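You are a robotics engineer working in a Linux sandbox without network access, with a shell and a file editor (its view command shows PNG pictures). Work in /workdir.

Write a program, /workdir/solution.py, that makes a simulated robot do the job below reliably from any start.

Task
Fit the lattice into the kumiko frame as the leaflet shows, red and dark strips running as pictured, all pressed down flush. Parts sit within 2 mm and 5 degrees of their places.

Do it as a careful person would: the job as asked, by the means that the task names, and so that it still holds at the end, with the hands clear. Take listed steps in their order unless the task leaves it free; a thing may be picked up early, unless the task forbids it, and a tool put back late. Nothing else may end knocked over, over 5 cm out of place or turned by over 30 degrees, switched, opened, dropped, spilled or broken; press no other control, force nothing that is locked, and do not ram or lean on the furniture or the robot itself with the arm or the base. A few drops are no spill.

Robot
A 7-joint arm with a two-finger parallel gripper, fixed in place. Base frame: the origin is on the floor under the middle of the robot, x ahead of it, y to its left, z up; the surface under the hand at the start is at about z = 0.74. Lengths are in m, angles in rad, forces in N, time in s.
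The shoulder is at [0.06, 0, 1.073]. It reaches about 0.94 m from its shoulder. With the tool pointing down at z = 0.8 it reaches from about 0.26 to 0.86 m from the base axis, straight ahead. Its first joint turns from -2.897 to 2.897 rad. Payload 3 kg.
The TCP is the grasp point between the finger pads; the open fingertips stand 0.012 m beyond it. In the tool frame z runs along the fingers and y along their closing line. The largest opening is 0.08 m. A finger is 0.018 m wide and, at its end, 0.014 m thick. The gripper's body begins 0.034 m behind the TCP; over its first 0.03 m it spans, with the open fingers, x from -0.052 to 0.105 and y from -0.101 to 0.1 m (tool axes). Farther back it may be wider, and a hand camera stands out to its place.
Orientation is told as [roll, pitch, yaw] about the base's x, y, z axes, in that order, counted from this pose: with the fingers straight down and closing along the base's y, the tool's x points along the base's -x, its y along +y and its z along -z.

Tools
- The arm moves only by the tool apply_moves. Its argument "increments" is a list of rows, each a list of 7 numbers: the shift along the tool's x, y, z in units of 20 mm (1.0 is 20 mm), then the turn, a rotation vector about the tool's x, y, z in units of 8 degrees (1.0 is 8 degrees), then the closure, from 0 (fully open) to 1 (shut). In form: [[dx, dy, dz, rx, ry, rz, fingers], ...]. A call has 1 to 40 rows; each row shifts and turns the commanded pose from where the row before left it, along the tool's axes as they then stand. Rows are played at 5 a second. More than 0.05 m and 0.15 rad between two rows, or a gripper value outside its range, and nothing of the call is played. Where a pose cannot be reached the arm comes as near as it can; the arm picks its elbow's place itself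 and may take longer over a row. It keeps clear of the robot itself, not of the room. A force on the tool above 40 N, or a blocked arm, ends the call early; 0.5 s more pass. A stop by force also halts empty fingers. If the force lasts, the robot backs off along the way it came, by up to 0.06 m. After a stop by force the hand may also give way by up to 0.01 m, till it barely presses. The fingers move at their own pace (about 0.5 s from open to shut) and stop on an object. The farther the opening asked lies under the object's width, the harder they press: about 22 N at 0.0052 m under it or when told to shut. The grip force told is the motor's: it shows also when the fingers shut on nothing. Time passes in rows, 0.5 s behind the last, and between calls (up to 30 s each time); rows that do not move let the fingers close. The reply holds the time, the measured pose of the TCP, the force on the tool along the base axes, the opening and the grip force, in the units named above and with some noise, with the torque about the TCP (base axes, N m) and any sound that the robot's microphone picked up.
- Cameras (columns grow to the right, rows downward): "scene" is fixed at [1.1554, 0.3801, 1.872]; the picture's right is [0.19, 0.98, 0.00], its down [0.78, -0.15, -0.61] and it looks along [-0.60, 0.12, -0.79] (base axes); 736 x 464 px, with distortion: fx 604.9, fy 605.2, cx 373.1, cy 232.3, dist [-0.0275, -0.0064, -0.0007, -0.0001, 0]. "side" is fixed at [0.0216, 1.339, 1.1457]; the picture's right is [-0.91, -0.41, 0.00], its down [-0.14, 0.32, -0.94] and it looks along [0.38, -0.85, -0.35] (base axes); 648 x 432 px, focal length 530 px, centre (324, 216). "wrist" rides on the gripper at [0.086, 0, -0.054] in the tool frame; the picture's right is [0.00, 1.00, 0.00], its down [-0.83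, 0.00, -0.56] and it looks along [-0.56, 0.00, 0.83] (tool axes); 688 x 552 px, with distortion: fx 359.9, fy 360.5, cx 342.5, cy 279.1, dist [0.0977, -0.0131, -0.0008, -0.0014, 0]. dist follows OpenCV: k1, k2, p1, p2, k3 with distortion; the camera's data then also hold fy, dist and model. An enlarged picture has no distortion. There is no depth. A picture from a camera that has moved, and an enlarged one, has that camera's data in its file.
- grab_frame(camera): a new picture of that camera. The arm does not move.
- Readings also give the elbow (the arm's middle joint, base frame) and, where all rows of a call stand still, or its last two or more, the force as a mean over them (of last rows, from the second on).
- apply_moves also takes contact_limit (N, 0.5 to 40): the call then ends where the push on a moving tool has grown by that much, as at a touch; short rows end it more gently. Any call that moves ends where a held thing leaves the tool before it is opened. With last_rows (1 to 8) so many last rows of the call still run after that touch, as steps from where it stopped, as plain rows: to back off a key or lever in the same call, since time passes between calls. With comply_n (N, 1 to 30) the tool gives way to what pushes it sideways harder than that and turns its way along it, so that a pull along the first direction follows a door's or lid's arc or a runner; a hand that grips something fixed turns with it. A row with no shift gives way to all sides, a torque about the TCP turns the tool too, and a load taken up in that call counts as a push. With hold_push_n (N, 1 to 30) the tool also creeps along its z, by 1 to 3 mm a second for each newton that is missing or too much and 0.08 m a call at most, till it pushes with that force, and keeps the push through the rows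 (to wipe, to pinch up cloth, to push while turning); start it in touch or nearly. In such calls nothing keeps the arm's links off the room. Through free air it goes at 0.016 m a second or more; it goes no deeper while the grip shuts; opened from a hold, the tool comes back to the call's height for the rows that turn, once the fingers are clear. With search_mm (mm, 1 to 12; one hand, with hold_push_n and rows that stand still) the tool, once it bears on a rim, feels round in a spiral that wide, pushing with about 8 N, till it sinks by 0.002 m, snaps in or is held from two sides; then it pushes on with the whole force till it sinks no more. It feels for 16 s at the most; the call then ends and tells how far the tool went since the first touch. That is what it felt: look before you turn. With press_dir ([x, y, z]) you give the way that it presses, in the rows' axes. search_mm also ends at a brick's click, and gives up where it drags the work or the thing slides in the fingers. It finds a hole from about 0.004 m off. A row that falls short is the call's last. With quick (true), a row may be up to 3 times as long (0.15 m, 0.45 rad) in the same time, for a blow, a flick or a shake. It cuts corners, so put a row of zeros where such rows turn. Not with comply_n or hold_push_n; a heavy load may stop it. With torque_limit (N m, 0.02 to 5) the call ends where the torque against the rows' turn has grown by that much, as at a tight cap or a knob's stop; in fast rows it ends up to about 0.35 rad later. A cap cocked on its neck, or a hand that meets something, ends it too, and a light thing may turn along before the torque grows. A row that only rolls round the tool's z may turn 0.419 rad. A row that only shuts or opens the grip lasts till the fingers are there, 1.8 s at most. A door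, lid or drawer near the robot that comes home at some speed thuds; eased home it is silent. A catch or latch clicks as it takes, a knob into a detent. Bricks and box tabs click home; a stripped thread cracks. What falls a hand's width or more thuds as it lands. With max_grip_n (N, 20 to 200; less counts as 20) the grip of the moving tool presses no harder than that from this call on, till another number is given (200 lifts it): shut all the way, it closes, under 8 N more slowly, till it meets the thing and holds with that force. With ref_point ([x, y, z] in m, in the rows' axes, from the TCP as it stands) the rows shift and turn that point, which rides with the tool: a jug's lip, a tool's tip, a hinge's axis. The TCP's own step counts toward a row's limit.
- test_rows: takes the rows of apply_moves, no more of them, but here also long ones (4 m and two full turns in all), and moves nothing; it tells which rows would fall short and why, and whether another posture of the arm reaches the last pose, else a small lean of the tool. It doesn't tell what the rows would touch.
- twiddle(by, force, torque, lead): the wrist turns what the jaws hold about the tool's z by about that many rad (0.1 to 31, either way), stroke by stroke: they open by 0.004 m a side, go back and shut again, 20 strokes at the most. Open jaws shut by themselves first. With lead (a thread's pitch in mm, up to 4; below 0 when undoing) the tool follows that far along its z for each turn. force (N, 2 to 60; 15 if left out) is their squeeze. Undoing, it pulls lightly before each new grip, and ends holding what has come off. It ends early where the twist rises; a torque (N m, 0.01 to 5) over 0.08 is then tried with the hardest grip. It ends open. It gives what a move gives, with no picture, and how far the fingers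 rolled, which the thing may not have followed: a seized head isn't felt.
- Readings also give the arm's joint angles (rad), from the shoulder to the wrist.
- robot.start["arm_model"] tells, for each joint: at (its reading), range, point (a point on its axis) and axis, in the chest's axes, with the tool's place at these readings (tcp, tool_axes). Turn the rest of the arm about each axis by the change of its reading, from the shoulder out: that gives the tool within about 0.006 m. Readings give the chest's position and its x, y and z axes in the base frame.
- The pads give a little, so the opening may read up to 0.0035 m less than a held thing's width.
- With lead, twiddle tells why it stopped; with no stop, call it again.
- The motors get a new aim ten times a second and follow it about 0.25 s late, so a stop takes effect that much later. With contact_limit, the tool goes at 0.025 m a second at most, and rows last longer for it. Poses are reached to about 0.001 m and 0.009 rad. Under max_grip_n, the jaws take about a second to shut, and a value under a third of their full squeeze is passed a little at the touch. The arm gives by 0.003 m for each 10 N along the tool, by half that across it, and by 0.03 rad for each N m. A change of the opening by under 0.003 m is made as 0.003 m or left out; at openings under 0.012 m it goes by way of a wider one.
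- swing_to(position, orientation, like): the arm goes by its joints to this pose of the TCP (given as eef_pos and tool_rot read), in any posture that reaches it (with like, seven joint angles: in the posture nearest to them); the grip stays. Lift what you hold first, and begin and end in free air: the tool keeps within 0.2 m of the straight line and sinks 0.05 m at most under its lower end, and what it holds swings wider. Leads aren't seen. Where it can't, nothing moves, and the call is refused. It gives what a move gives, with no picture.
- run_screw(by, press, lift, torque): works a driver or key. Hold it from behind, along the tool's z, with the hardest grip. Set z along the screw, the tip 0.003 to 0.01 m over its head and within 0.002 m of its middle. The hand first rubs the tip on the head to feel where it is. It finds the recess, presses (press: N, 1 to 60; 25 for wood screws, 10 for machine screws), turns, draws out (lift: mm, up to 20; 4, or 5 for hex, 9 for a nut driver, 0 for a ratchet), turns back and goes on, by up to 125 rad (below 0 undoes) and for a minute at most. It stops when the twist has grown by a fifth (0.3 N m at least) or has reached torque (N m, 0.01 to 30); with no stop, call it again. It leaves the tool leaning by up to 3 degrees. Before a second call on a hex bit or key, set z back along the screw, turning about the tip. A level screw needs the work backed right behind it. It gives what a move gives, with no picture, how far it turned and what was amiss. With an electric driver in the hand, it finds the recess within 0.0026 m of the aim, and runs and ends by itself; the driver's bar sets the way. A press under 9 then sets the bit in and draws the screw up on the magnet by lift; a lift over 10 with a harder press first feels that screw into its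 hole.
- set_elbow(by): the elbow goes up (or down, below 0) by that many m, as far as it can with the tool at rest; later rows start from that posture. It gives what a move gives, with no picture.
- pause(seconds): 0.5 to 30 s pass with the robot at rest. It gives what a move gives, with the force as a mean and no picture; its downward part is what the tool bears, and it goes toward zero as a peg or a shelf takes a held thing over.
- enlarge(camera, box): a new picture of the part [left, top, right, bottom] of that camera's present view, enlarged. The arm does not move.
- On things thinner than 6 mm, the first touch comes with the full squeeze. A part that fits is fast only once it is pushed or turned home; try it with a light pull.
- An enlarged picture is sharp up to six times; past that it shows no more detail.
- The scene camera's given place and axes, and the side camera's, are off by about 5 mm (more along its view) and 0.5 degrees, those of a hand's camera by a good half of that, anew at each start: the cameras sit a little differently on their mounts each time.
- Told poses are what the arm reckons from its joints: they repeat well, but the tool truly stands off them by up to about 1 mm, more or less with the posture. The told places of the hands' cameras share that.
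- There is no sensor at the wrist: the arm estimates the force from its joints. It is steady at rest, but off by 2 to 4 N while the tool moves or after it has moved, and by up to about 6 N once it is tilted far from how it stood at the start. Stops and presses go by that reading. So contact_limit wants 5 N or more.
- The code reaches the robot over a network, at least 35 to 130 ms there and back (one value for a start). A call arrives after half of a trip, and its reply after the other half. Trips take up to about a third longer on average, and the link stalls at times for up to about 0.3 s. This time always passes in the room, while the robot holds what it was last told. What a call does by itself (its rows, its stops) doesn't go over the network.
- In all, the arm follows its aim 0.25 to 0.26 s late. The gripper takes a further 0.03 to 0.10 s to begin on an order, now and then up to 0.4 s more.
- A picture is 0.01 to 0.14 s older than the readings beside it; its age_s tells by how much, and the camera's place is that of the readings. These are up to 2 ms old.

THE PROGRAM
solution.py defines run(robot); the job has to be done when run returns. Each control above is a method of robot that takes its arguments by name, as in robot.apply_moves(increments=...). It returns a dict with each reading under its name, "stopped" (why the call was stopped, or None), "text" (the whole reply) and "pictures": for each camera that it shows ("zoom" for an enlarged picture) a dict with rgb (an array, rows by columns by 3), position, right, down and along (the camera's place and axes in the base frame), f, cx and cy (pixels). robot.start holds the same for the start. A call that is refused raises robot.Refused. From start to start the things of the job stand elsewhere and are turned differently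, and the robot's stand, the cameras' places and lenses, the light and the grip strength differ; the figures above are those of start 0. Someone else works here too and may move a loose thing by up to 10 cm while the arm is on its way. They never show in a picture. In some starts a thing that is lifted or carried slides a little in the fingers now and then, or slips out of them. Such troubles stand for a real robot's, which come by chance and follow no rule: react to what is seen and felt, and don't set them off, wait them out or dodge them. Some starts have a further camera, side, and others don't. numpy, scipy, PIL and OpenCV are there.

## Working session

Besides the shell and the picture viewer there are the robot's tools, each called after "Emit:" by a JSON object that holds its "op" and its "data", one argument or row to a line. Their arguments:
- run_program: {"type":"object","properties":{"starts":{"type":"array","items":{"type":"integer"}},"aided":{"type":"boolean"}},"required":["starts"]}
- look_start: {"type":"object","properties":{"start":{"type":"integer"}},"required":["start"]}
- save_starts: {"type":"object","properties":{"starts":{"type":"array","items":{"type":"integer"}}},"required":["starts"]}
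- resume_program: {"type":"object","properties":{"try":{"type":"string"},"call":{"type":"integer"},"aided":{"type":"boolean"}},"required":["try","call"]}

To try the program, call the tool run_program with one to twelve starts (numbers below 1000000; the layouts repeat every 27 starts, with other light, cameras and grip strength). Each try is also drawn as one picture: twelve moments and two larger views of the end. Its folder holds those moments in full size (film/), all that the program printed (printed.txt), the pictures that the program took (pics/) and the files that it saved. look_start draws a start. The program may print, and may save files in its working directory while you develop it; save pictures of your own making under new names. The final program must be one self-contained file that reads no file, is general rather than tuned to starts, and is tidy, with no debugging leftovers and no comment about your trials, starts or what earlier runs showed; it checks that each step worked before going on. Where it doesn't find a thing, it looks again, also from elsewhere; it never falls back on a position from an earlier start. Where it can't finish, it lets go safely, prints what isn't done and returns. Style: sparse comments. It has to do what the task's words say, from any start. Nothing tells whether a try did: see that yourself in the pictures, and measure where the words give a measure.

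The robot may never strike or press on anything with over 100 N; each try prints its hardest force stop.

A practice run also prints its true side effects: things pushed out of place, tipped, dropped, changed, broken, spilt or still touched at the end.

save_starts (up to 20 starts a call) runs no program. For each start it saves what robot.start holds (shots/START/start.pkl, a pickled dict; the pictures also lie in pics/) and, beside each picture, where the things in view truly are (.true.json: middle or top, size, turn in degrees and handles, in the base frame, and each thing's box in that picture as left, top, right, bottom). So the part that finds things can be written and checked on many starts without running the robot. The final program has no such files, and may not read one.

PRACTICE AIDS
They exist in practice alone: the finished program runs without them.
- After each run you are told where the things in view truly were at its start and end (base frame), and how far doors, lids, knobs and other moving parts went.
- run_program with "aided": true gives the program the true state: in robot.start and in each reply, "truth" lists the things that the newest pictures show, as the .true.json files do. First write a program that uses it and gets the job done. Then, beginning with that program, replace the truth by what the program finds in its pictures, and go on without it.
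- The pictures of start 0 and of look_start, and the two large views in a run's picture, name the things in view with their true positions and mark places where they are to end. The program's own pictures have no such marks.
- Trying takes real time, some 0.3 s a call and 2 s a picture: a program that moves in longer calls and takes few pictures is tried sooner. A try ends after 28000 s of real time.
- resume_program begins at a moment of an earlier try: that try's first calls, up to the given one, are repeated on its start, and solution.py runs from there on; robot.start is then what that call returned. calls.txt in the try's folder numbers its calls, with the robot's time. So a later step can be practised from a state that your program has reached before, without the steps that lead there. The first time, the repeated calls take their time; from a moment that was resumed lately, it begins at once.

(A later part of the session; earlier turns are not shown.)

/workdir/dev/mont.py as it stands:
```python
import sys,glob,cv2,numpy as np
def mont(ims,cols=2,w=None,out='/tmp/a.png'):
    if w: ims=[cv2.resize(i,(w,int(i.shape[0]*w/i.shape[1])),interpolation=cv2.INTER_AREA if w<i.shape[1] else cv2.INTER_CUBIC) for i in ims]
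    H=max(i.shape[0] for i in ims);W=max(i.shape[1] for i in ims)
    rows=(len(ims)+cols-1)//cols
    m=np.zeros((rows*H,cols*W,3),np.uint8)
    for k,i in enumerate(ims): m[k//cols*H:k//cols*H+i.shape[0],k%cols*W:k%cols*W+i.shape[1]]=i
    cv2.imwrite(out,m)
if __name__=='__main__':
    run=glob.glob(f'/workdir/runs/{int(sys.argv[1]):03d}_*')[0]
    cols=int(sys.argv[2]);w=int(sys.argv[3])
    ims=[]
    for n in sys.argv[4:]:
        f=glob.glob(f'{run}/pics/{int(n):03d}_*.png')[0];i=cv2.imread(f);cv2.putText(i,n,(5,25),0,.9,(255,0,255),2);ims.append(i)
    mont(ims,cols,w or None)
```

Emit:
{"op": "run_program", "data": {
  "starts": [1,9,26,25,20,23],
  "aided": true
}}

```text
start 1: the program ran to its end; ended at 238 s after 153 calls; force stops 1, the hardest at 40 N; side effects: none; picture: runs/023_start1/film.png
truly, at the start (base frame, m): long lattice bar middle [0.507, 0.257, 0.756], turned 144.0 degrees; short lattice bar middle [0.207, 0.589, 0.756], turned 134.0 degrees; long lattice bar middle [0.605, 0.264, 0.756], turned 138.0 degrees; short lattice bar middle [0.237, 0.619, 0.756], turned 136.0 degrees; red padauk strip middle [0.642, 0.281, 0.756], turned 131.0 degrees; dark walnut strip middle [0.33, 0.548, 0.756], turned 72.0 degrees; red padauk strip middle [0.633, 0.34, 0.756], turned -58.0 degrees; dark walnut strip middle [0.295, 0.472, 0.756], turned 15.0 degrees; red padauk strip middle [0.714, 0.205, 0.756], turned -147.0 degrees; dark walnut strip middle [0.11, 0.6, 0.754], turned 34.0 degrees; red padauk strip middle [0.778, 0.288, 0.756], turned -2.0 degrees; dark walnut strip middle [0.26, 0.747, 0.756], turned 168.0 degrees; red padauk strip middle [0.774, 0.379, 0.756], turned 126.0 degrees; dark walnut strip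 middle [0.365, 0.807, 0.756], turned -2.0 degrees; kumiko leaflet middle [0.273, 0.294, 0.873], turned 135.0 degrees; oak kumiko frame middle [0.474, 0.495, 0.758], turned 135.0 degrees
truly, at the end (base frame, m): long lattice bar middle [0.507, 0.257, 0.756], turned 144.0 degrees; short lattice bar middle [0.207, 0.589, 0.756], turned 134.0 degrees; long lattice bar middle [0.605, 0.264, 0.756], turned 138.0 degrees; short lattice bar middle [0.237, 0.619, 0.756], turned 136.0 degrees; red padauk strip middle [0.642, 0.281, 0.756], turned 131.0 degrees; dark walnut strip middle [0.33, 0.548, 0.756], turned 72.0 degrees; red padauk strip middle [0.633, 0.34, 0.756], turned -58.0 degrees; dark walnut strip middle [0.295, 0.472, 0.756], turned 15.0 degrees; red padauk strip middle [0.714, 0.205, 0.756], turned -147.0 degrees; dark walnut strip middle [0.11, 0.6, 0.754], turned 34.0 degrees; red padauk strip middle [0.778, 0.288, 0.756], turned -2.0 degrees; dark walnut strip middle [0.263, 0.75, 0.756], turned 165.0 degrees; red padauk strip middle [0.774, 0.379, 0.756], turned 126.0 degrees; dark walnut strip middle [0.126, 0.756, 0.742], turned 40.0 degrees; oak kumiko frame middle [0.474, 0.495, 0.758], turned 135.0 degrees; kumiko kit board middle [0.467, 0.488, 0.748], turned 135.0 degrees

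start 9: the program ran to its end; ended at 298 s after 194 calls; force stops 0; side effects: none; picture: runs/023_start9/film.png
truly, at the start (base frame, m): long lattice bar middle [0.541, 0.152, 0.755], turned -121.0 degrees; short lattice bar middle [0.207, 0.589, 0.756], turned 134.0 degrees; long lattice bar middle [0.598, 0.258, 0.756], turned 134.0 degrees; short lattice bar middle [0.172, 0.699, 0.756], turned 138.0 degrees; red padauk strip middle [0.505, 0.277, 0.756], turned 101.0 degrees; dark walnut strip middle [0.349, 0.588, 0.756], turned 76.0 degrees; red padauk strip middle [0.416, 0.332, 0.756], turned -57.0 degrees; dark walnut strip middle [0.39, 0.675, 0.756], turned 100.0 degrees; red padauk strip middle [0.691, 0.342, 0.756], turned 0.0 degrees; dark walnut strip middle [0.218, 0.783, 0.756], turned -14.0 degrees; red padauk strip middle [0.769, 0.235, 0.756], turned -119.0 degrees; dark walnut strip middle [0.365, 0.802, 0.756], turned 138.0 degrees; red padauk strip middle [0.639, 0.409, 0.756], turned -40.0 degrees; dark walnut strip middle [0.098, 0.612, 0.742], turned -48.0 degrees; kumiko leaflet middle [0.255, 0.303, 0.873], turned 135.0 degrees
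truly, at the end (base frame, m): long lattice bar middle [0.541, 0.152, 0.755], turned -121.0 degrees; short lattice bar middle [0.207, 0.589, 0.756], turned 134.0 degrees; long lattice bar middle [0.598, 0.258, 0.756], turned 133.0 degrees; short lattice bar middle [0.172, 0.699, 0.756], turned 138.0 degrees; red padauk strip middle [0.505, 0.277, 0.756], turned 101.0 degrees; dark walnut strip middle [0.349, 0.588, 0.756], turned 75.0 degrees; red padauk strip middle [0.417, 0.332, 0.756], turned -57.0 degrees; dark walnut strip middle [0.39, 0.675, 0.756], turned 100.0 degrees; red padauk strip middle [0.691, 0.342, 0.756], turned 0.0 degrees; dark walnut strip middle [0.219, 0.783, 0.756], turned -14.0 degrees; red padauk strip middle [0.769, 0.235, 0.756], turned -119.0 degrees; dark walnut strip middle [0.303, 0.663, 0.756], turned 135.0 degrees; red padauk strip middle [0.639, 0.409, 0.756], turned -40.0 degrees; dark walnut strip middle [0.26, 0.707, 0.756], turned 45.0 degrees; oak kumiko frame middle [0.474, 0.495, 0.758], turned 135.0 degrees; kumiko kit board middle [0.467, 0.488, 0.748], turned 135.0 degrees

start 26: the program ran to its end; ended at 357 s after 213 calls; force stops 0; side effects: none; picture: runs/023_start26/film.png
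truly, at the start (base frame, m): long lattice bar middle [0.571, 0.136, 0.749], turned -61.0 degrees; short lattice bar middle [0.161, 0.604, 0.756], turned -107.0 degrees; long lattice bar middle [0.598, 0.258, 0.756], turned 134.0 degrees; short lattice bar middle [0.181, 0.765, 0.756], turned -123.0 degrees; red padauk strip middle [0.402, 0.385, 0.756], turned -60.0 degrees; dark walnut strip middle [0.413, 0.733, 0.756], turned -23.0 degrees; red padauk strip middle [0.499, 0.281, 0.756], turned 101.0 degrees; dark walnut strip middle [0.36, 0.803, 0.756], turned -10.0 degrees; red padauk strip middle [0.601, 0.402, 0.756], turned -39.0 degrees; dark walnut strip middle [0.316, 0.542, 0.756], turned 72.0 degrees; red padauk strip middle [0.752, 0.276, 0.756], turned 96.0 degrees; dark walnut strip middle [0.298, 0.781, 0.756], turned -7.0 degrees; red padauk strip middle [0.69, 0.412, 0.756], turned 70.0 degrees; dark walnut strip middle [0.221, 0.698, 0.756], turned -36.0 degrees; kumiko leaflet middle [0.261, 0.295, 0.873], turned 135.0 degrees
truly, at the end (base frame, m): long lattice bar middle [0.643, 0.283, 0.756], turned -45.0 degrees; short lattice bar middle [0.161, 0.604, 0.756], turned -107.0 degrees; long lattice bar middle [0.597, 0.258, 0.756], turned 134.0 degrees; short lattice bar middle [0.181, 0.765, 0.756], turned -123.0 degrees; red padauk strip middle [0.402, 0.385, 0.756], turned -60.0 degrees; dark walnut strip middle [0.413, 0.733, 0.756], turned -23.0 degrees; red padauk strip middle [0.498, 0.281, 0.756], turned 101.0 degrees; dark walnut strip middle [0.346, 0.706, 0.756], turned -75.0 degrees; red padauk strip middle [0.601, 0.402, 0.756], turned -39.0 degrees; dark walnut strip middle [0.316, 0.542, 0.756], turned 72.0 degrees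; red padauk strip middle [0.752, 0.277, 0.756], turned 96.0 degrees; dark walnut strip middle [0.298, 0.781, 0.756], turned -7.0 degrees; red padauk strip middle [0.69, 0.412, 0.756], turned 70.0 degrees; dark walnut strip middle [0.221, 0.698, 0.756], turned -36.0 degrees; oak kumiko frame middle [0.474, 0.495, 0.758], turned 135.0 degrees; kumiko kit board middle [0.467, 0.488, 0.748], turned 135.0 degrees

start 25: the program ran to its end; ended at 185 s after 114 calls; force stops 0; side effects: none; picture: runs/023_start25/film.png
truly, at the start (base frame, m): long lattice bar middle [0.783, 0.106, 0.756], turned 93.0 degrees; short lattice bar middle [0.533, -0.349, 0.756], turned 66.0 degrees; long lattice bar middle [0.745, 0.14, 0.756], turned -91.0 degrees; short lattice bar middle [0.823, -0.455, 0.756], turned 18.0 degrees; red padauk strip middle [0.862, 0.156, 0.742], turned 121.0 degrees; dark walnut strip middle [0.69, -0.267, 0.756], turned 36.0 degrees; red padauk strip middle [0.669, 0.037, 0.756], turned 3.0 degrees; dark walnut strip middle [0.66, -0.5, 0.756], turned 61.0 degrees; red padauk strip middle [0.572, 0.168, 0.756], turned 92.0 degrees; dark walnut strip middle [0.768, -0.351, 0.756], turned 160.0 degrees; red padauk strip middle [0.611, 0.246, 0.756], turned -41.0 degrees; dark walnut strip middle [0.696, -0.32, 0.756], turned -177.0 degrees; red padauk strip middle [0.593, 0.075, 0.756], turned 43.0 degrees; dark walnut strip middle [0.782, -0.263, 0.756], turned -173.0 degrees; oak kumiko frame middle [0.665, -0.115, 0.758], turned -90.0 degrees; kumiko kit board middle [0.675, -0.115, 0.748], turned -90.0 degrees
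truly, at the end (base frame, m): long lattice bar middle [0.783, 0.106, 0.756], turned 93.0 degrees; short lattice bar middle [0.533, -0.349, 0.756], turned 66.0 degrees; long lattice bar middle [0.745, 0.14, 0.756], turned -92.0 degrees; short lattice bar middle [0.823, -0.455, 0.756], turned 18.0 degrees; red padauk strip middle [0.634, 0.155, 0.756], turned 90.0 degrees; dark walnut strip middle [0.69, -0.267, 0.756], turned 36.0 degrees; red padauk strip middle [0.669, 0.037, 0.756], turned 3.0 degrees; dark walnut strip middle [0.66, -0.5, 0.756], turned 61.0 degrees; red padauk strip middle [0.573, 0.168, 0.756], turned 91.0 degrees; dark walnut strip middle [0.768, -0.351, 0.756], turned 159.0 degrees; red padauk strip middle [0.611, 0.246, 0.756], turned -41.0 degrees; dark walnut strip middle [0.696, -0.32, 0.756], turned -177.0 degrees; red padauk strip middle [0.593, 0.075, 0.756], turned 43.0 degrees; dark walnut strip middle [0.782, -0.263, 0.756], turned -173.0 degrees; oak kumiko frame middle [0.665, -0.115, 0.758], turned -90.0 degrees; kumiko kit board middle [0.675, -0.115, 0.748], turned -90.0 degrees

start 20: the program ran to its end; ended at 240 s after 157 calls; force stops 0; side effects: none; picture: runs/023_start20/film.png
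truly, at the start (base frame, m): long lattice bar middle [0.787, 0.19, 0.756], turned -89.0 degrees; short lattice bar middle [0.748, -0.446, 0.756], turned 166.0 degrees; long lattice bar middle [0.745, 0.19, 0.756], turned -91.0 degrees; short lattice bar middle [0.745, -0.32, 0.756], turned -89.0 degrees; red padauk strip middle [0.709, 0.105, 0.756], turned -107.0 degrees; dark walnut strip middle [0.804, -0.263, 0.756], turned 81.0 degrees; red padauk strip middle [0.848, 0.202, 0.742], turned -98.0 degrees; dark walnut strip middle [0.833, -0.167, 0.756], turned -85.0 degrees; red padauk strip middle [0.611, 0.31, 0.756], turned -46.0 degrees; dark walnut strip middle [0.528, -0.363, 0.756], turned 36.0 degrees; red padauk strip middle [0.562, 0.23, 0.756], turned 8.0 degrees; dark walnut strip middle [0.799, -0.345, 0.756], turned -18.0 degrees; red padauk strip middle [0.553, 0.156, 0.756], turned -133.0 degrees; dark walnut strip middle [0.604, -0.209, 0.756], turned 24.0 degrees; oak kumiko frame middle [0.665, -0.065, 0.758], turned -90.0 degrees; kumiko kit board middle [0.675, -0.065, 0.748], turned -90.0 degrees
truly, at the end (base frame, m): long lattice bar middle [0.787, 0.19, 0.756], turned -89.0 degrees; short lattice bar middle [0.748, -0.446, 0.756], turned 166.0 degrees; long lattice bar middle [0.745, 0.19, 0.756], turned -92.0 degrees; short lattice bar middle [0.745, -0.32, 0.756], turned -89.0 degrees; red padauk strip middle [0.709, 0.105, 0.756], turned -107.0 degrees; dark walnut strip middle [0.804, -0.263, 0.756], turned 81.0 degrees; red padauk strip middle [0.635, 0.175, 0.756], turned -90.0 degrees; dark walnut strip middle [0.695, -0.245, 0.756], turned -90.0 degrees; red padauk strip middle [0.611, 0.31, 0.756], turned -46.0 degrees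; dark walnut strip middle [0.528, -0.363, 0.756], turned 36.0 degrees; red padauk strip middle [0.562, 0.23, 0.756], turned 8.0 degrees; dark walnut strip middle [0.799, -0.345, 0.756], turned -18.0 degrees; red padauk strip middle [0.553, 0.156, 0.756], turned -133.0 degrees; dark walnut strip middle [0.604, -0.209, 0.756], turned 23.0 degrees; oak kumiko frame middle [0.665, -0.065, 0.758], turned -90.0 degrees; kumiko kit board middle [0.675, -0.065, 0.748], turned -90.0 degrees

start 23: the program ran to its end; ended at 702 s after 388 calls; force stops 0; side effects: none; picture: runs/023_start23/film.png
truly, at the start (base frame, m): long lattice bar middle [0.568, 0.228, 0.756], turned 136.0 degrees; short lattice bar middle [0.188, 0.597, 0.756], turned 23.0 degrees; long lattice bar middle [0.598, 0.258, 0.756], turned 133.0 degrees; short lattice bar middle [0.253, 0.717, 0.756], turned 132.0 degrees; red padauk strip middle [0.433, 0.358, 0.756], turned 138.0 degrees; dark walnut strip middle [0.311, 0.816, 0.756], turned 148.0 degrees; red padauk strip middle [0.542, 0.192, 0.756], turned 101.0 degrees; dark walnut strip middle [0.147, 0.693, 0.756], turned 151.0 degrees; red padauk strip middle [0.786, 0.256, 0.756], turned -8.0 degrees; dark walnut strip middle [0.365, 0.601, 0.756], turned 136.0 degrees; red padauk strip middle [0.791, 0.405, 0.742], turned -42.0 degrees; dark walnut strip middle [0.274, 0.561, 0.756], turned -41.0 degrees; red padauk strip middle [0.706, 0.47, 0.756], turned -143.0 degrees; dark walnut strip middle [0.275, 0.75, 0.756], turned 105.0 degrees; kumiko leaflet middle [0.273, 0.294, 0.873], turned 135.0 degrees; oak kumiko frame middle [0.474, 0.495, 0.758], turned 135.0 degrees
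truly, at the end (base frame, m): long lattice bar middle [0.569, 0.229, 0.756], turned 136.0 degrees; short lattice bar middle [0.188, 0.597, 0.756], turned 24.0 degrees; long lattice bar middle [0.599, 0.259, 0.756], turned 134.0 degrees; short lattice bar middle [0.254, 0.717, 0.756], turned 133.0 degrees; red padauk strip middle [0.434, 0.358, 0.756], turned 138.0 degrees; dark walnut strip middle [0.388, 0.708, 0.756], turned 135.0 degrees; red padauk strip middle [0.544, 0.193, 0.756], turned 101.0 degrees; dark walnut strip middle [0.148, 0.693, 0.756], turned 152.0 degrees; red padauk strip middle [0.787, 0.257, 0.756], turned -8.0 degrees; dark walnut strip middle [0.366, 0.601, 0.756], turned 136.0 degrees; red padauk strip middle [0.686, 0.241, 0.756], turned -45.0 degrees; dark walnut strip middle [0.275, 0.561, 0.756], turned -41.0 degrees; red padauk strip middle [0.665, 0.434, 0.756], turned -135.0 degrees; dark walnut strip middle [0.275, 0.75, 0.756], turned 105.0 degrees; oak kumiko frame middle [0.474, 0.495, 0.758], turned 135.0 degrees; kumiko kit board middle [0.468, 0.488, 0.748], turned 135.0 degrees
```

```bash
cd /workdir/runs; for s in 1 9 26 25 20 23; do echo "== $s"; cut -c1-170 023_start$s/out.txt; done
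```

```text
== 1
survey [2, 2, 5, 6] leaflet [  0. 190. -27.] 12
hard [('dark strip', [298.0, -144.0])]
  inspect dark strip [ 298. -144.  -11.] tilt 0 q 0.92 15
  shove dark strip [44. 41. -0.] True
   on top [0.1 1.6 0.2]
   dragged [-0.4 -0.9 -3.2] [0.3, 0.4, -1.0]
  inspect dark strip [ 309. -108.  -16.] tilt 90 q 0.91 19
  inspect dark strip [ 309. -108.  -16.] tilt 90 q 0.82 22
  stage dark strip [ 0.    -1.     0.     0.384  0.     0.   ] True
  inspect dark strip [240. -60. -16.] tilt 90 q 0.94 26
  stand_up brink [-0.   -0.32 -0.  ] [[36 36]] at [-0.12 -0.04 -0.64] 28
   STOP stopped in row 1: the force on the tool passed its limit at  ['stand_up', 'close_on', 'grip', 'play']
  gap 0.0
Trying again: the dark strip is not in the fingers. [79] 28
survey [2, 2, 5, 5] leaflet [  2. 190. -27.] 38
  inspect dark strip [330. -27. -10.] tilt 0 q 0.91 41
FETCHED dark strip 1 [106] 42
The lattice is fitted and pressed flush.
END [111] 238.2
== 9
survey [2, 2, 5, 7] leaflet [ 17. 195. -26.] 12
hard [('dark strip', [348.0, 183.0]), ('dark strip', [294.0, -140.0])]
  inspect dark strip [349. 182. -24.] tilt 90 q 0.76 15
  stage dark strip [ 0.    1.    0.   -0.14  0.    0.  ] True
  inspect dark strip [210.  60. -16.] tilt 90 q 0.94 19
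  stand_up brink [-0.  -0.4  0. ] [[30 34]] at [ 0.05  0.66 -0.2 ] 21
  inspect dark strip [300.   1. -11.] tilt 0 q 0.87 24
FETCHED dark strip 0 [95] 25
  inspect dark strip [ 294. -141.  -10.] tilt 0 q 0.91 28
  shove dark strip [-25.  -1.  -0.] True
   on top [ 0.6 -0.   0.4]
   dragged [-1.   0.3  0.2] [-2.6, 1.2, 6.9]
  inspect dark strip [ 271. -142.  -10.] tilt 0 q 0.87 32
  stage dark strip [ 1.     1.     0.021 -0.262  0.314  0.   ] True
  inspect dark strip [240.   0. -10.] tilt 0 q 0.93 36
FETCHED dark strip 0 [152] 37
The lattice is fitted and pressed flush.
END [157] 297.6
== 26
survey [2, 2, 4, 6] leaflet [ 11. 196. -27.] 12
hard [('long bar', [-322.0, 185.0]), ('dark strip', [298.0, -138.0])]
  inspect long bar [-322.  185.  -18.] tilt 100 q 0.71 15
  stage long bar [ 2.     1.     0.    -0.262  0.     0.   ] True
  inspect long bar [-270.   30.  -15.] tilt 90 q 0.84 19
  stand_up brink [ 0.   -0.45 -0.  ] [[35 35]] at [-0.26  0.25 -0.07] 21
  inspect long bar [-270.   30.  -11.] tilt 0 q 0.89 24
FETCHED long bar 0 [89] 25
  inspect dark strip [ 298. -138.  -10.] tilt 0 q 0.91 28
  shove dark strip [33. 23.  0.] True
   on top [-0.2 -1.3  0.6]
   dragged [1.4 0.3 0.2] [3.9, 0.1, 4.9]
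  inspect dark strip [ 318. -124.  -10.] tilt 0 q 0.92 32
  inspect dark strip [ 319. -124.  -10.] tilt 0 q 0.84 35
  shove dark strip [21. 14.  0.] True
   on top [0.5 0.7 0.5]
   dragged [-0.4  0.   0.4] [3.5, -1.7, 4.5]
  inspect dark strip [ 336. -113.  -10.] tilt 0 q 0.89 39
  stage dark strip [ 0.    -1.     0.     0.698  0.     0.   ] True
  inspect dark strip [239. -60. -10.] tilt 0 q 0.83 43
FETCHED dark strip 0 [164] 44
The lattice is fitted and pressed flush.
END [169] 357.4
== 25
survey [3, 1, 5, 5] leaflet [  2. 188. -27.] 12
hard [('red strip', [-271.0, 197.0])]
  inspect red strip [-270.  199.  -24.] tilt 90 q 0.89 15
  stage red strip [ 2.     1.     0.021 -0.14   0.     0.698] True
  take short [-0.6 -0.1  2.2] 8
  inspect red strip [-270.    3.  -16.] tilt 90 q 0.77 19
  stand_up brink [-0.   -1.58 -0.  ] [[34 34]] at [ 0.36  0.11 -0.72] 21
  inspect red strip [-270.  -30.  -11.] tilt 0 q 0.83 24
FETCHED red strip 0 [84] 25
The lattice is fitted and pressed flush.
END [89] 184.6
== 20
survey [2, 2, 5, 5] leaflet [  0. 190. -27.] 12
hard [('red strip', [-268.0, 184.0]), ('dark strip', [101.0, 174.0])]
  inspect red strip [-267.  184.  -25.] tilt 90 q 0.79 15
  stage red strip [ 0.   -1.    0.    0.14  0.    0.  ] False
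  inspect red strip [-269.   29.  -16.] tilt 90 q 0.77 19
  stand_up brink [-0.  -0.7 -0. ] [[35 35]] at [ 0.48  0.26 -0.3 ] 21
  inspect red strip [-240.  -30.  -11.] tilt 0 q 0.84 24
FETCHED red strip 0 [78] 25
  inspect dark strip [102. 168. -10.] tilt 0 q 0.80 28
  stage dark strip [ 0.    -1.     0.    -0.262  0.     0.   ] True
  inspect dark strip [180.  29. -10.] tilt 0 q 0.90 32
FETCHED dark strip 0 [119] 33
The lattice is fitted and pressed flush.
END [124] 240.2
== 23
survey [2, 2, 5, 5] leaflet [  1. 189. -26.] 12
hard [('dark strip', [343.0, -113.0]), ('red strip', [-288.0, -161.0])]
  inspect dark strip [ 341. -113.  -11.] tilt 0 q 0.84 15
  shove dark strip [-24.  -6.   0.] True
   on top [0.1 1.1 1.1]
   dragged [-1.3  0.7  1.2] [-1.0, 0.4, 5.5]
  inspect dark strip [ 320. -117.  -11.] tilt 0 q 0.84 19
  stage dark strip [ 0.    -1.     0.     0.524  0.     0.   ] True
  inspect dark strip [210. -91. -11.] tilt 0 q 0.75 23
FETCHED dark strip 0 [65] 24
  inspect red strip [-289. -160.  -23.] tilt 90 q 0.63 27
  shove red strip [24. -5. -0.] True
   on top [ 0.1 -1.6  0.5]
   dragged [-0.7 -0.5  0.2] [2.4, -2.5, 6.8]
  inspect red strip [-280. -163.  -24.] tilt 90 q 0.78 31
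  inspect red strip [-280. -163.  -24.] tilt 90 q 0.74 34
  inspect red strip [-280. -163.  -24.] tilt 90 q 0.75 37
  inspect red strip [-280. -163.  -24.] tilt 90 q 0.77 40
  shove red strip [25.  1. -0.] True
   on top [ 0.5 -0.3  1. ]
   dragged [-0.7 -0.7  1. ] [0.8, -3.2, 6.3]
  inspect red strip [-272. -162.  -24.] tilt 90 q 0.69 44
  inspect red strip [-272. -162.  -24.] tilt 90 q 0.78 47
  inspect red strip [-183. -147.  -10.] tilt 0 q 0.91 50
  stage red strip [ 1.     1.    -0.011  0.     0.     0.   ] True
  inspect red strip [-271. -162.  -24.] tilt 90 q 0.64 54
  shove red strip [60.  3. -0.] True
   on top [-0.4  0.5  1. ]
   dragged [ 0.2 -2.7  1. ] [1.4, -2.6, 6.6]
  inspect red strip [-217. -159.  -23.] tilt 110 q 0.65 58
  stage red strip [ 0.     1.    -0.003 -0.349  0.     0.   ] True
Trying again: the red strip has moved. [161] 59
survey [2, 2, 5, 5] leaflet [  1. 189. -26.] 69
  inspect red strip [-216. -159.  -24.] tilt 90 q 0.73 72
  stage red strip [ 0.     1.    -0.003 -0.349  0.     0.   ] True
Trying again: the red strip has moved. [188] 73
survey [2, 2, 4, 6] leaflet [  1. 189. -26.] 83
  inspect red strip [-217. -159.  -24.] tilt 90 q 0.71 86
  shove red strip [24. -6. -0.] True
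   on top [-0.8 -0.1  0.8]
   dragged [-0.2 -0.4  0.7] [2.5, -1.7, 4.9]
  inspect red strip [-197. -163.  -24.] tilt 90 q 0.72 90
  stage red strip [ 0.    -1.     0.     0.262  0.     0.   ] True
  take short [ 0.7 -0.   1.2] 8
  take short [ 0.3 -0.2  1.1] 13
  inspect red strip [-240.  -91.  -15.] tilt 90 q 0.81 94
  take short [0.3 0.1 1.3] 8
  take short [0.3 0.4 1.3] 13
  stand_up brink [-0.   0.4 -0. ] [[20 34]] at [-0.32  0.18 -2.14] 96
  inspect red strip [-330.   30.  -10.] tilt 0 q 0.88 99
FETCHED red strip 2 [281] 100
The lattice is fitted and pressed flush.
END [288] 702.1
```

```bash
cd /workdir/dev; cat t_show.py t_tr.py; N=3 W=460 python3 t_show.py 023:1 15 16 17 26 27 28; python3 t_tr.py 023:1 27 28 | head -50; grep -n "" ../runs/023_start1/calls.txt | sed -n 70,100p | cut -c1-220
```

```text
from dv import *
load(globals())
r,s=map(int,sys.argv[1].split(':'));L,V,a=loadlog(globals(),r,s)
ims=[V[int(i)].rgb[:,:,::-1] for i in sys.argv[2:]]
w=int(os.environ.get('W',400));n=int(os.environ.get('N',4))
ims=[cv2.resize(i,(w,w*552//688),interpolation=cv2.INTER_AREA) for i in ims]
for i,k in zip(ims,sys.argv[2:]): cv2.putText(i,k,(5,20),0,.6,(0,0,255),2)
while len(ims)%n: ims.append(ims[0]*0)
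if os.path.exists('/tmp/a.png'): os.remove('/tmp/a.png')
cv2.imwrite('/tmp/a.png',np.vstack([np.hstack(ims[i:i+n]) for i in range(0,len(ims),n)]))
from dv import *
load(globals())
r,s=map(int,sys.argv[1].split(':'));L=pickle.load(open(f'/workdir/runs/{r:03d}_start{s}/log.pkl','rb'));kit=Pose(*L['kit'])
for n in map(int,sys.argv[2:]):
    for p,R,el,q,f,k in [t for t in L['track'] if t[5]==n][:int(os.environ.get('K',7))]:
        t=Pose(p,R);l,h=lean_and_heading(t)
        print(n,np.round(kit.into(p)*1e3,1),'lean',np.round(l@kit.R/DEG)[:2],'hd %.0f'%((h-kit.yaw)/DEG),'F',np.round(f,1),'spare %.0f'%(spare_reach(t)*1e3),'elb',np.round((el-posture(t)[0])*1e3))
27 [239.8 -59.8  12.2] lean [-0.  0.] hd -0 F [ 0.   0.2 -0.7] spare 39 elb [-5.  1.  0.]
27 [239.9 -60.   -5.8] lean [-0.  0.] hd 0 F [ 0.3 -0.1 -0.7] spare 37 elb [-5.  2. -1.]
27 [239.9 -60.   -5.8] lean [-0.  0.] hd 0 F [ 0.4  0.2 -0.7] spare 37 elb [-5.  2. -1.]
27 [239.9 -60.   -5.8] lean [-0.  0.] hd 0 F [ 0.5  0.1 -0.9] spare 37 elb [-5.  2. -1.]
27 [239.5 -59.8  18.9] lean [-0.  0.] hd 0 F [-0.2  1.4  0. ] spare 40 elb [-5.  2. -1.]
27 [377.4  59.5  19.1] lean [ 0. -0.] hd 90 F [ 0.7  0.3 -0.1] spare 74 elb [38. -7. -5.]
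27 [377.4  59.5  19. ] lean [ 0. -0.] hd 90 F [0.8 0.3 0. ] spare 74 elb [38. -7. -5.]
28 [402.7  59.7  -1.6] lean [0. 0.] hd 90 F [-1.1 -0.6 -0.7] spare 56 elb [36. -5. -5.]
28 [402.   59.   -1.5] lean [0. 0.] hd 90 F [0.4 1.3 0. ] spare 56 elb [36. -5. -5.]
28 [402.3  59.   -2.1] lean [0. 0.] hd 90 F [0.8 0.8 0.7] spare 56 elb [36. -5. -4.]
28 [402.2  59.4  -5.4] lean [0. 0.] hd 90 F [-1.3  0.4 -0.6] spare 56 elb [36. -4. -4.]
28 [402.3  59.3  -5.3] lean [0. 0.] hd 90 F [-1.2  0.4 -0.5] spare 56 elb [36. -4. -4.]
28 [403.7  58.9  -3.4] lean [-0. -0.] hd 90 F [-0.6  1.8 -0.2] spare 56 elb [37. -6. -5.]
28 [403.6  59.   -3.4] lean [-0. -0.] hd 90 F [-0.4  1.7 -0.4] spare 56 elb [37. -6. -5.]
70:70 120.5 s apply_moves
71:71 122.2 s apply_moves
72:72 123.2 s apply_moves
73:73 124.6 s apply_moves
74:74 126.4 s apply_moves
75:75 127.4 s apply_moves
76:76 129.9 s apply_moves
77:77 131.1 s apply_moves
78:78 132.4 s apply_moves
79:79 134.0 s apply_moves
80:80 134.9 s set_elbow
81:81 135.0 s grab_frame
82:82 135.9 s set_elbow
83:83 137.9 s apply_moves
84:84 138.9 s set_elbow
85:85 139.0 s grab_frame
86:86 144.1 s apply_moves
87:87 145.2 s set_elbow
88:88 145.3 s grab_frame
89:89 147.7 s apply_moves
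90:90 147.8 s grab_frame
91:91 148.8 s apply_moves
92:92 152.2 s apply_moves
93:93 153.3 s apply_moves
94:94 154.3 s apply_moves
95:95 155.7 s apply_moves
96:96 159.3 s apply_moves
97:97 160.1 s set_elbow
98:98 160.2 s grab_frame
99:99 161.8 s apply_moves
100:100 162.9 s apply_moves
```

View /tmp/a.png

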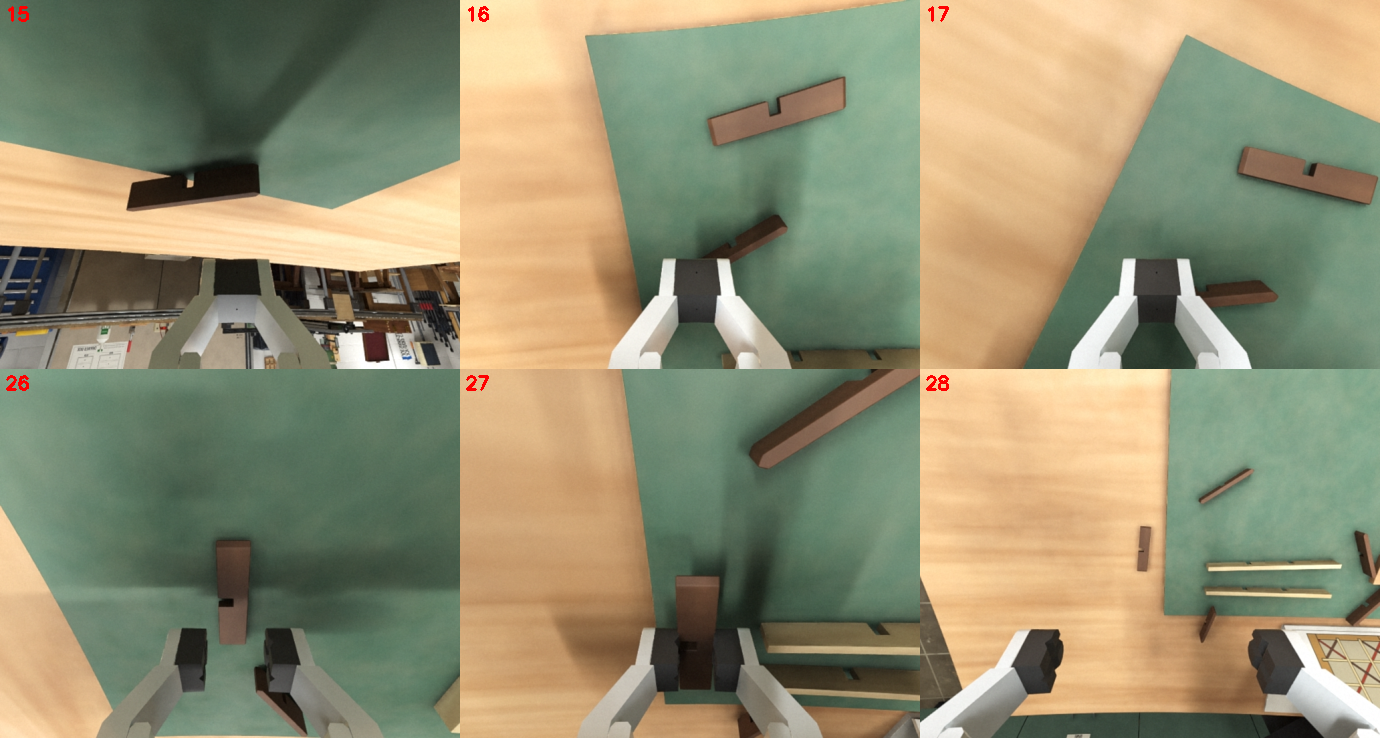

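```bash
cd /workdir/dev; N=3 W=460 python3 t_show.py 023:23 27 55 56 57 58 72; python3 t_tr.py 023:23 59 73 | head -20; cat dv.py
```

```text
59 [-217.7 -144.9   30.5] lean [-20.  -1.] hd -88 F [-0.1 -0.2  0.2] spare 58 elb [ 3. -5. -1.]
59 [-363.1  -56.9  216.4] lean [-1. 23.] hd 2 F [-0.6  0.8  0.1] spare 66 elb [-0.  1. -0.]
73 [-216.1 -144.9   29.3] lean [-20.  -1.] hd -88 F [-0.5 -1.2  0.3] spare 58 elb [-15.  23.  -3.]
73 [-216.4 -145.3   29.8] lean [-20.  -1.] hd -88 F [ 0.4 -1.6  0.9] spare 57 elb [-15.  23.  -3.]
73 [-381.    -0.2  229.6] lean [10.  6.] hd -58 F [1.  1.  0.1] spare 50 elb [-12.  32.  -4.]
73 [-380.9   -0.2  229.6] lean [10.  6.] hd -58 F [1.1 0.9 0.1] spare 50 elb [-12.  32.  -4.]
import sys,glob,json,pickle,os,re,time
import numpy as np,cv2
np.set_printoptions(suppress=True,linewidth=200,precision=3)
sys.path.insert(0,'/workdir/dev')
from mont import mont
def load(g):
    for f in sorted(glob.glob('/workdir/dev/m[0-9]_*.py')): exec(compile(open(f).read(),f,'exec'),g)
def start(s): return pickle.load(open(f'/workdir/shots/{s}/start.pkl','rb'))
def truth(s):
    T={}
    for f in glob.glob(f'/workdir/shots/{s%27}/pics/*.true.json'):
        for t in json.load(open(f))['things']: T[(t['name'],tuple(t['centre']))]=t
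    return list(T.values())
def rundir(n): return glob.glob(f'/workdir/runs/{n:03d}_*')[0]
def pic(run,n,cam='*'):
    f=glob.glob(f'{rundir(run)}/pics/{n:03d}_{cam}.png')[0]
    p=json.load(open(f[:-3]+'json'));p['rgb']=cv2.imread(f)[:,:,::-1].copy();return p
def loadlog(g,n,s):
    L=pickle.load(open(f'/workdir/runs/{n:03d}_start{s}/log.pkl','rb'))
    a=g['Arm'].__new__(g['Arm']);V=[]
    for e in L['views']:
        a.mount=L.get('mount',e['mount']);a.tcp=g['Pose'](*e['tcp']);a.gap=e['gap'];a.gains=L.get('gains',np.ones(3))
        p=dict(e['pic']);p['rgb']=cv2.imdecode(e['png'],1);v=a.framed(p);v.gap=a.gap;v.tag=e.get('tag');V.append(v)
    return L,V,a
```

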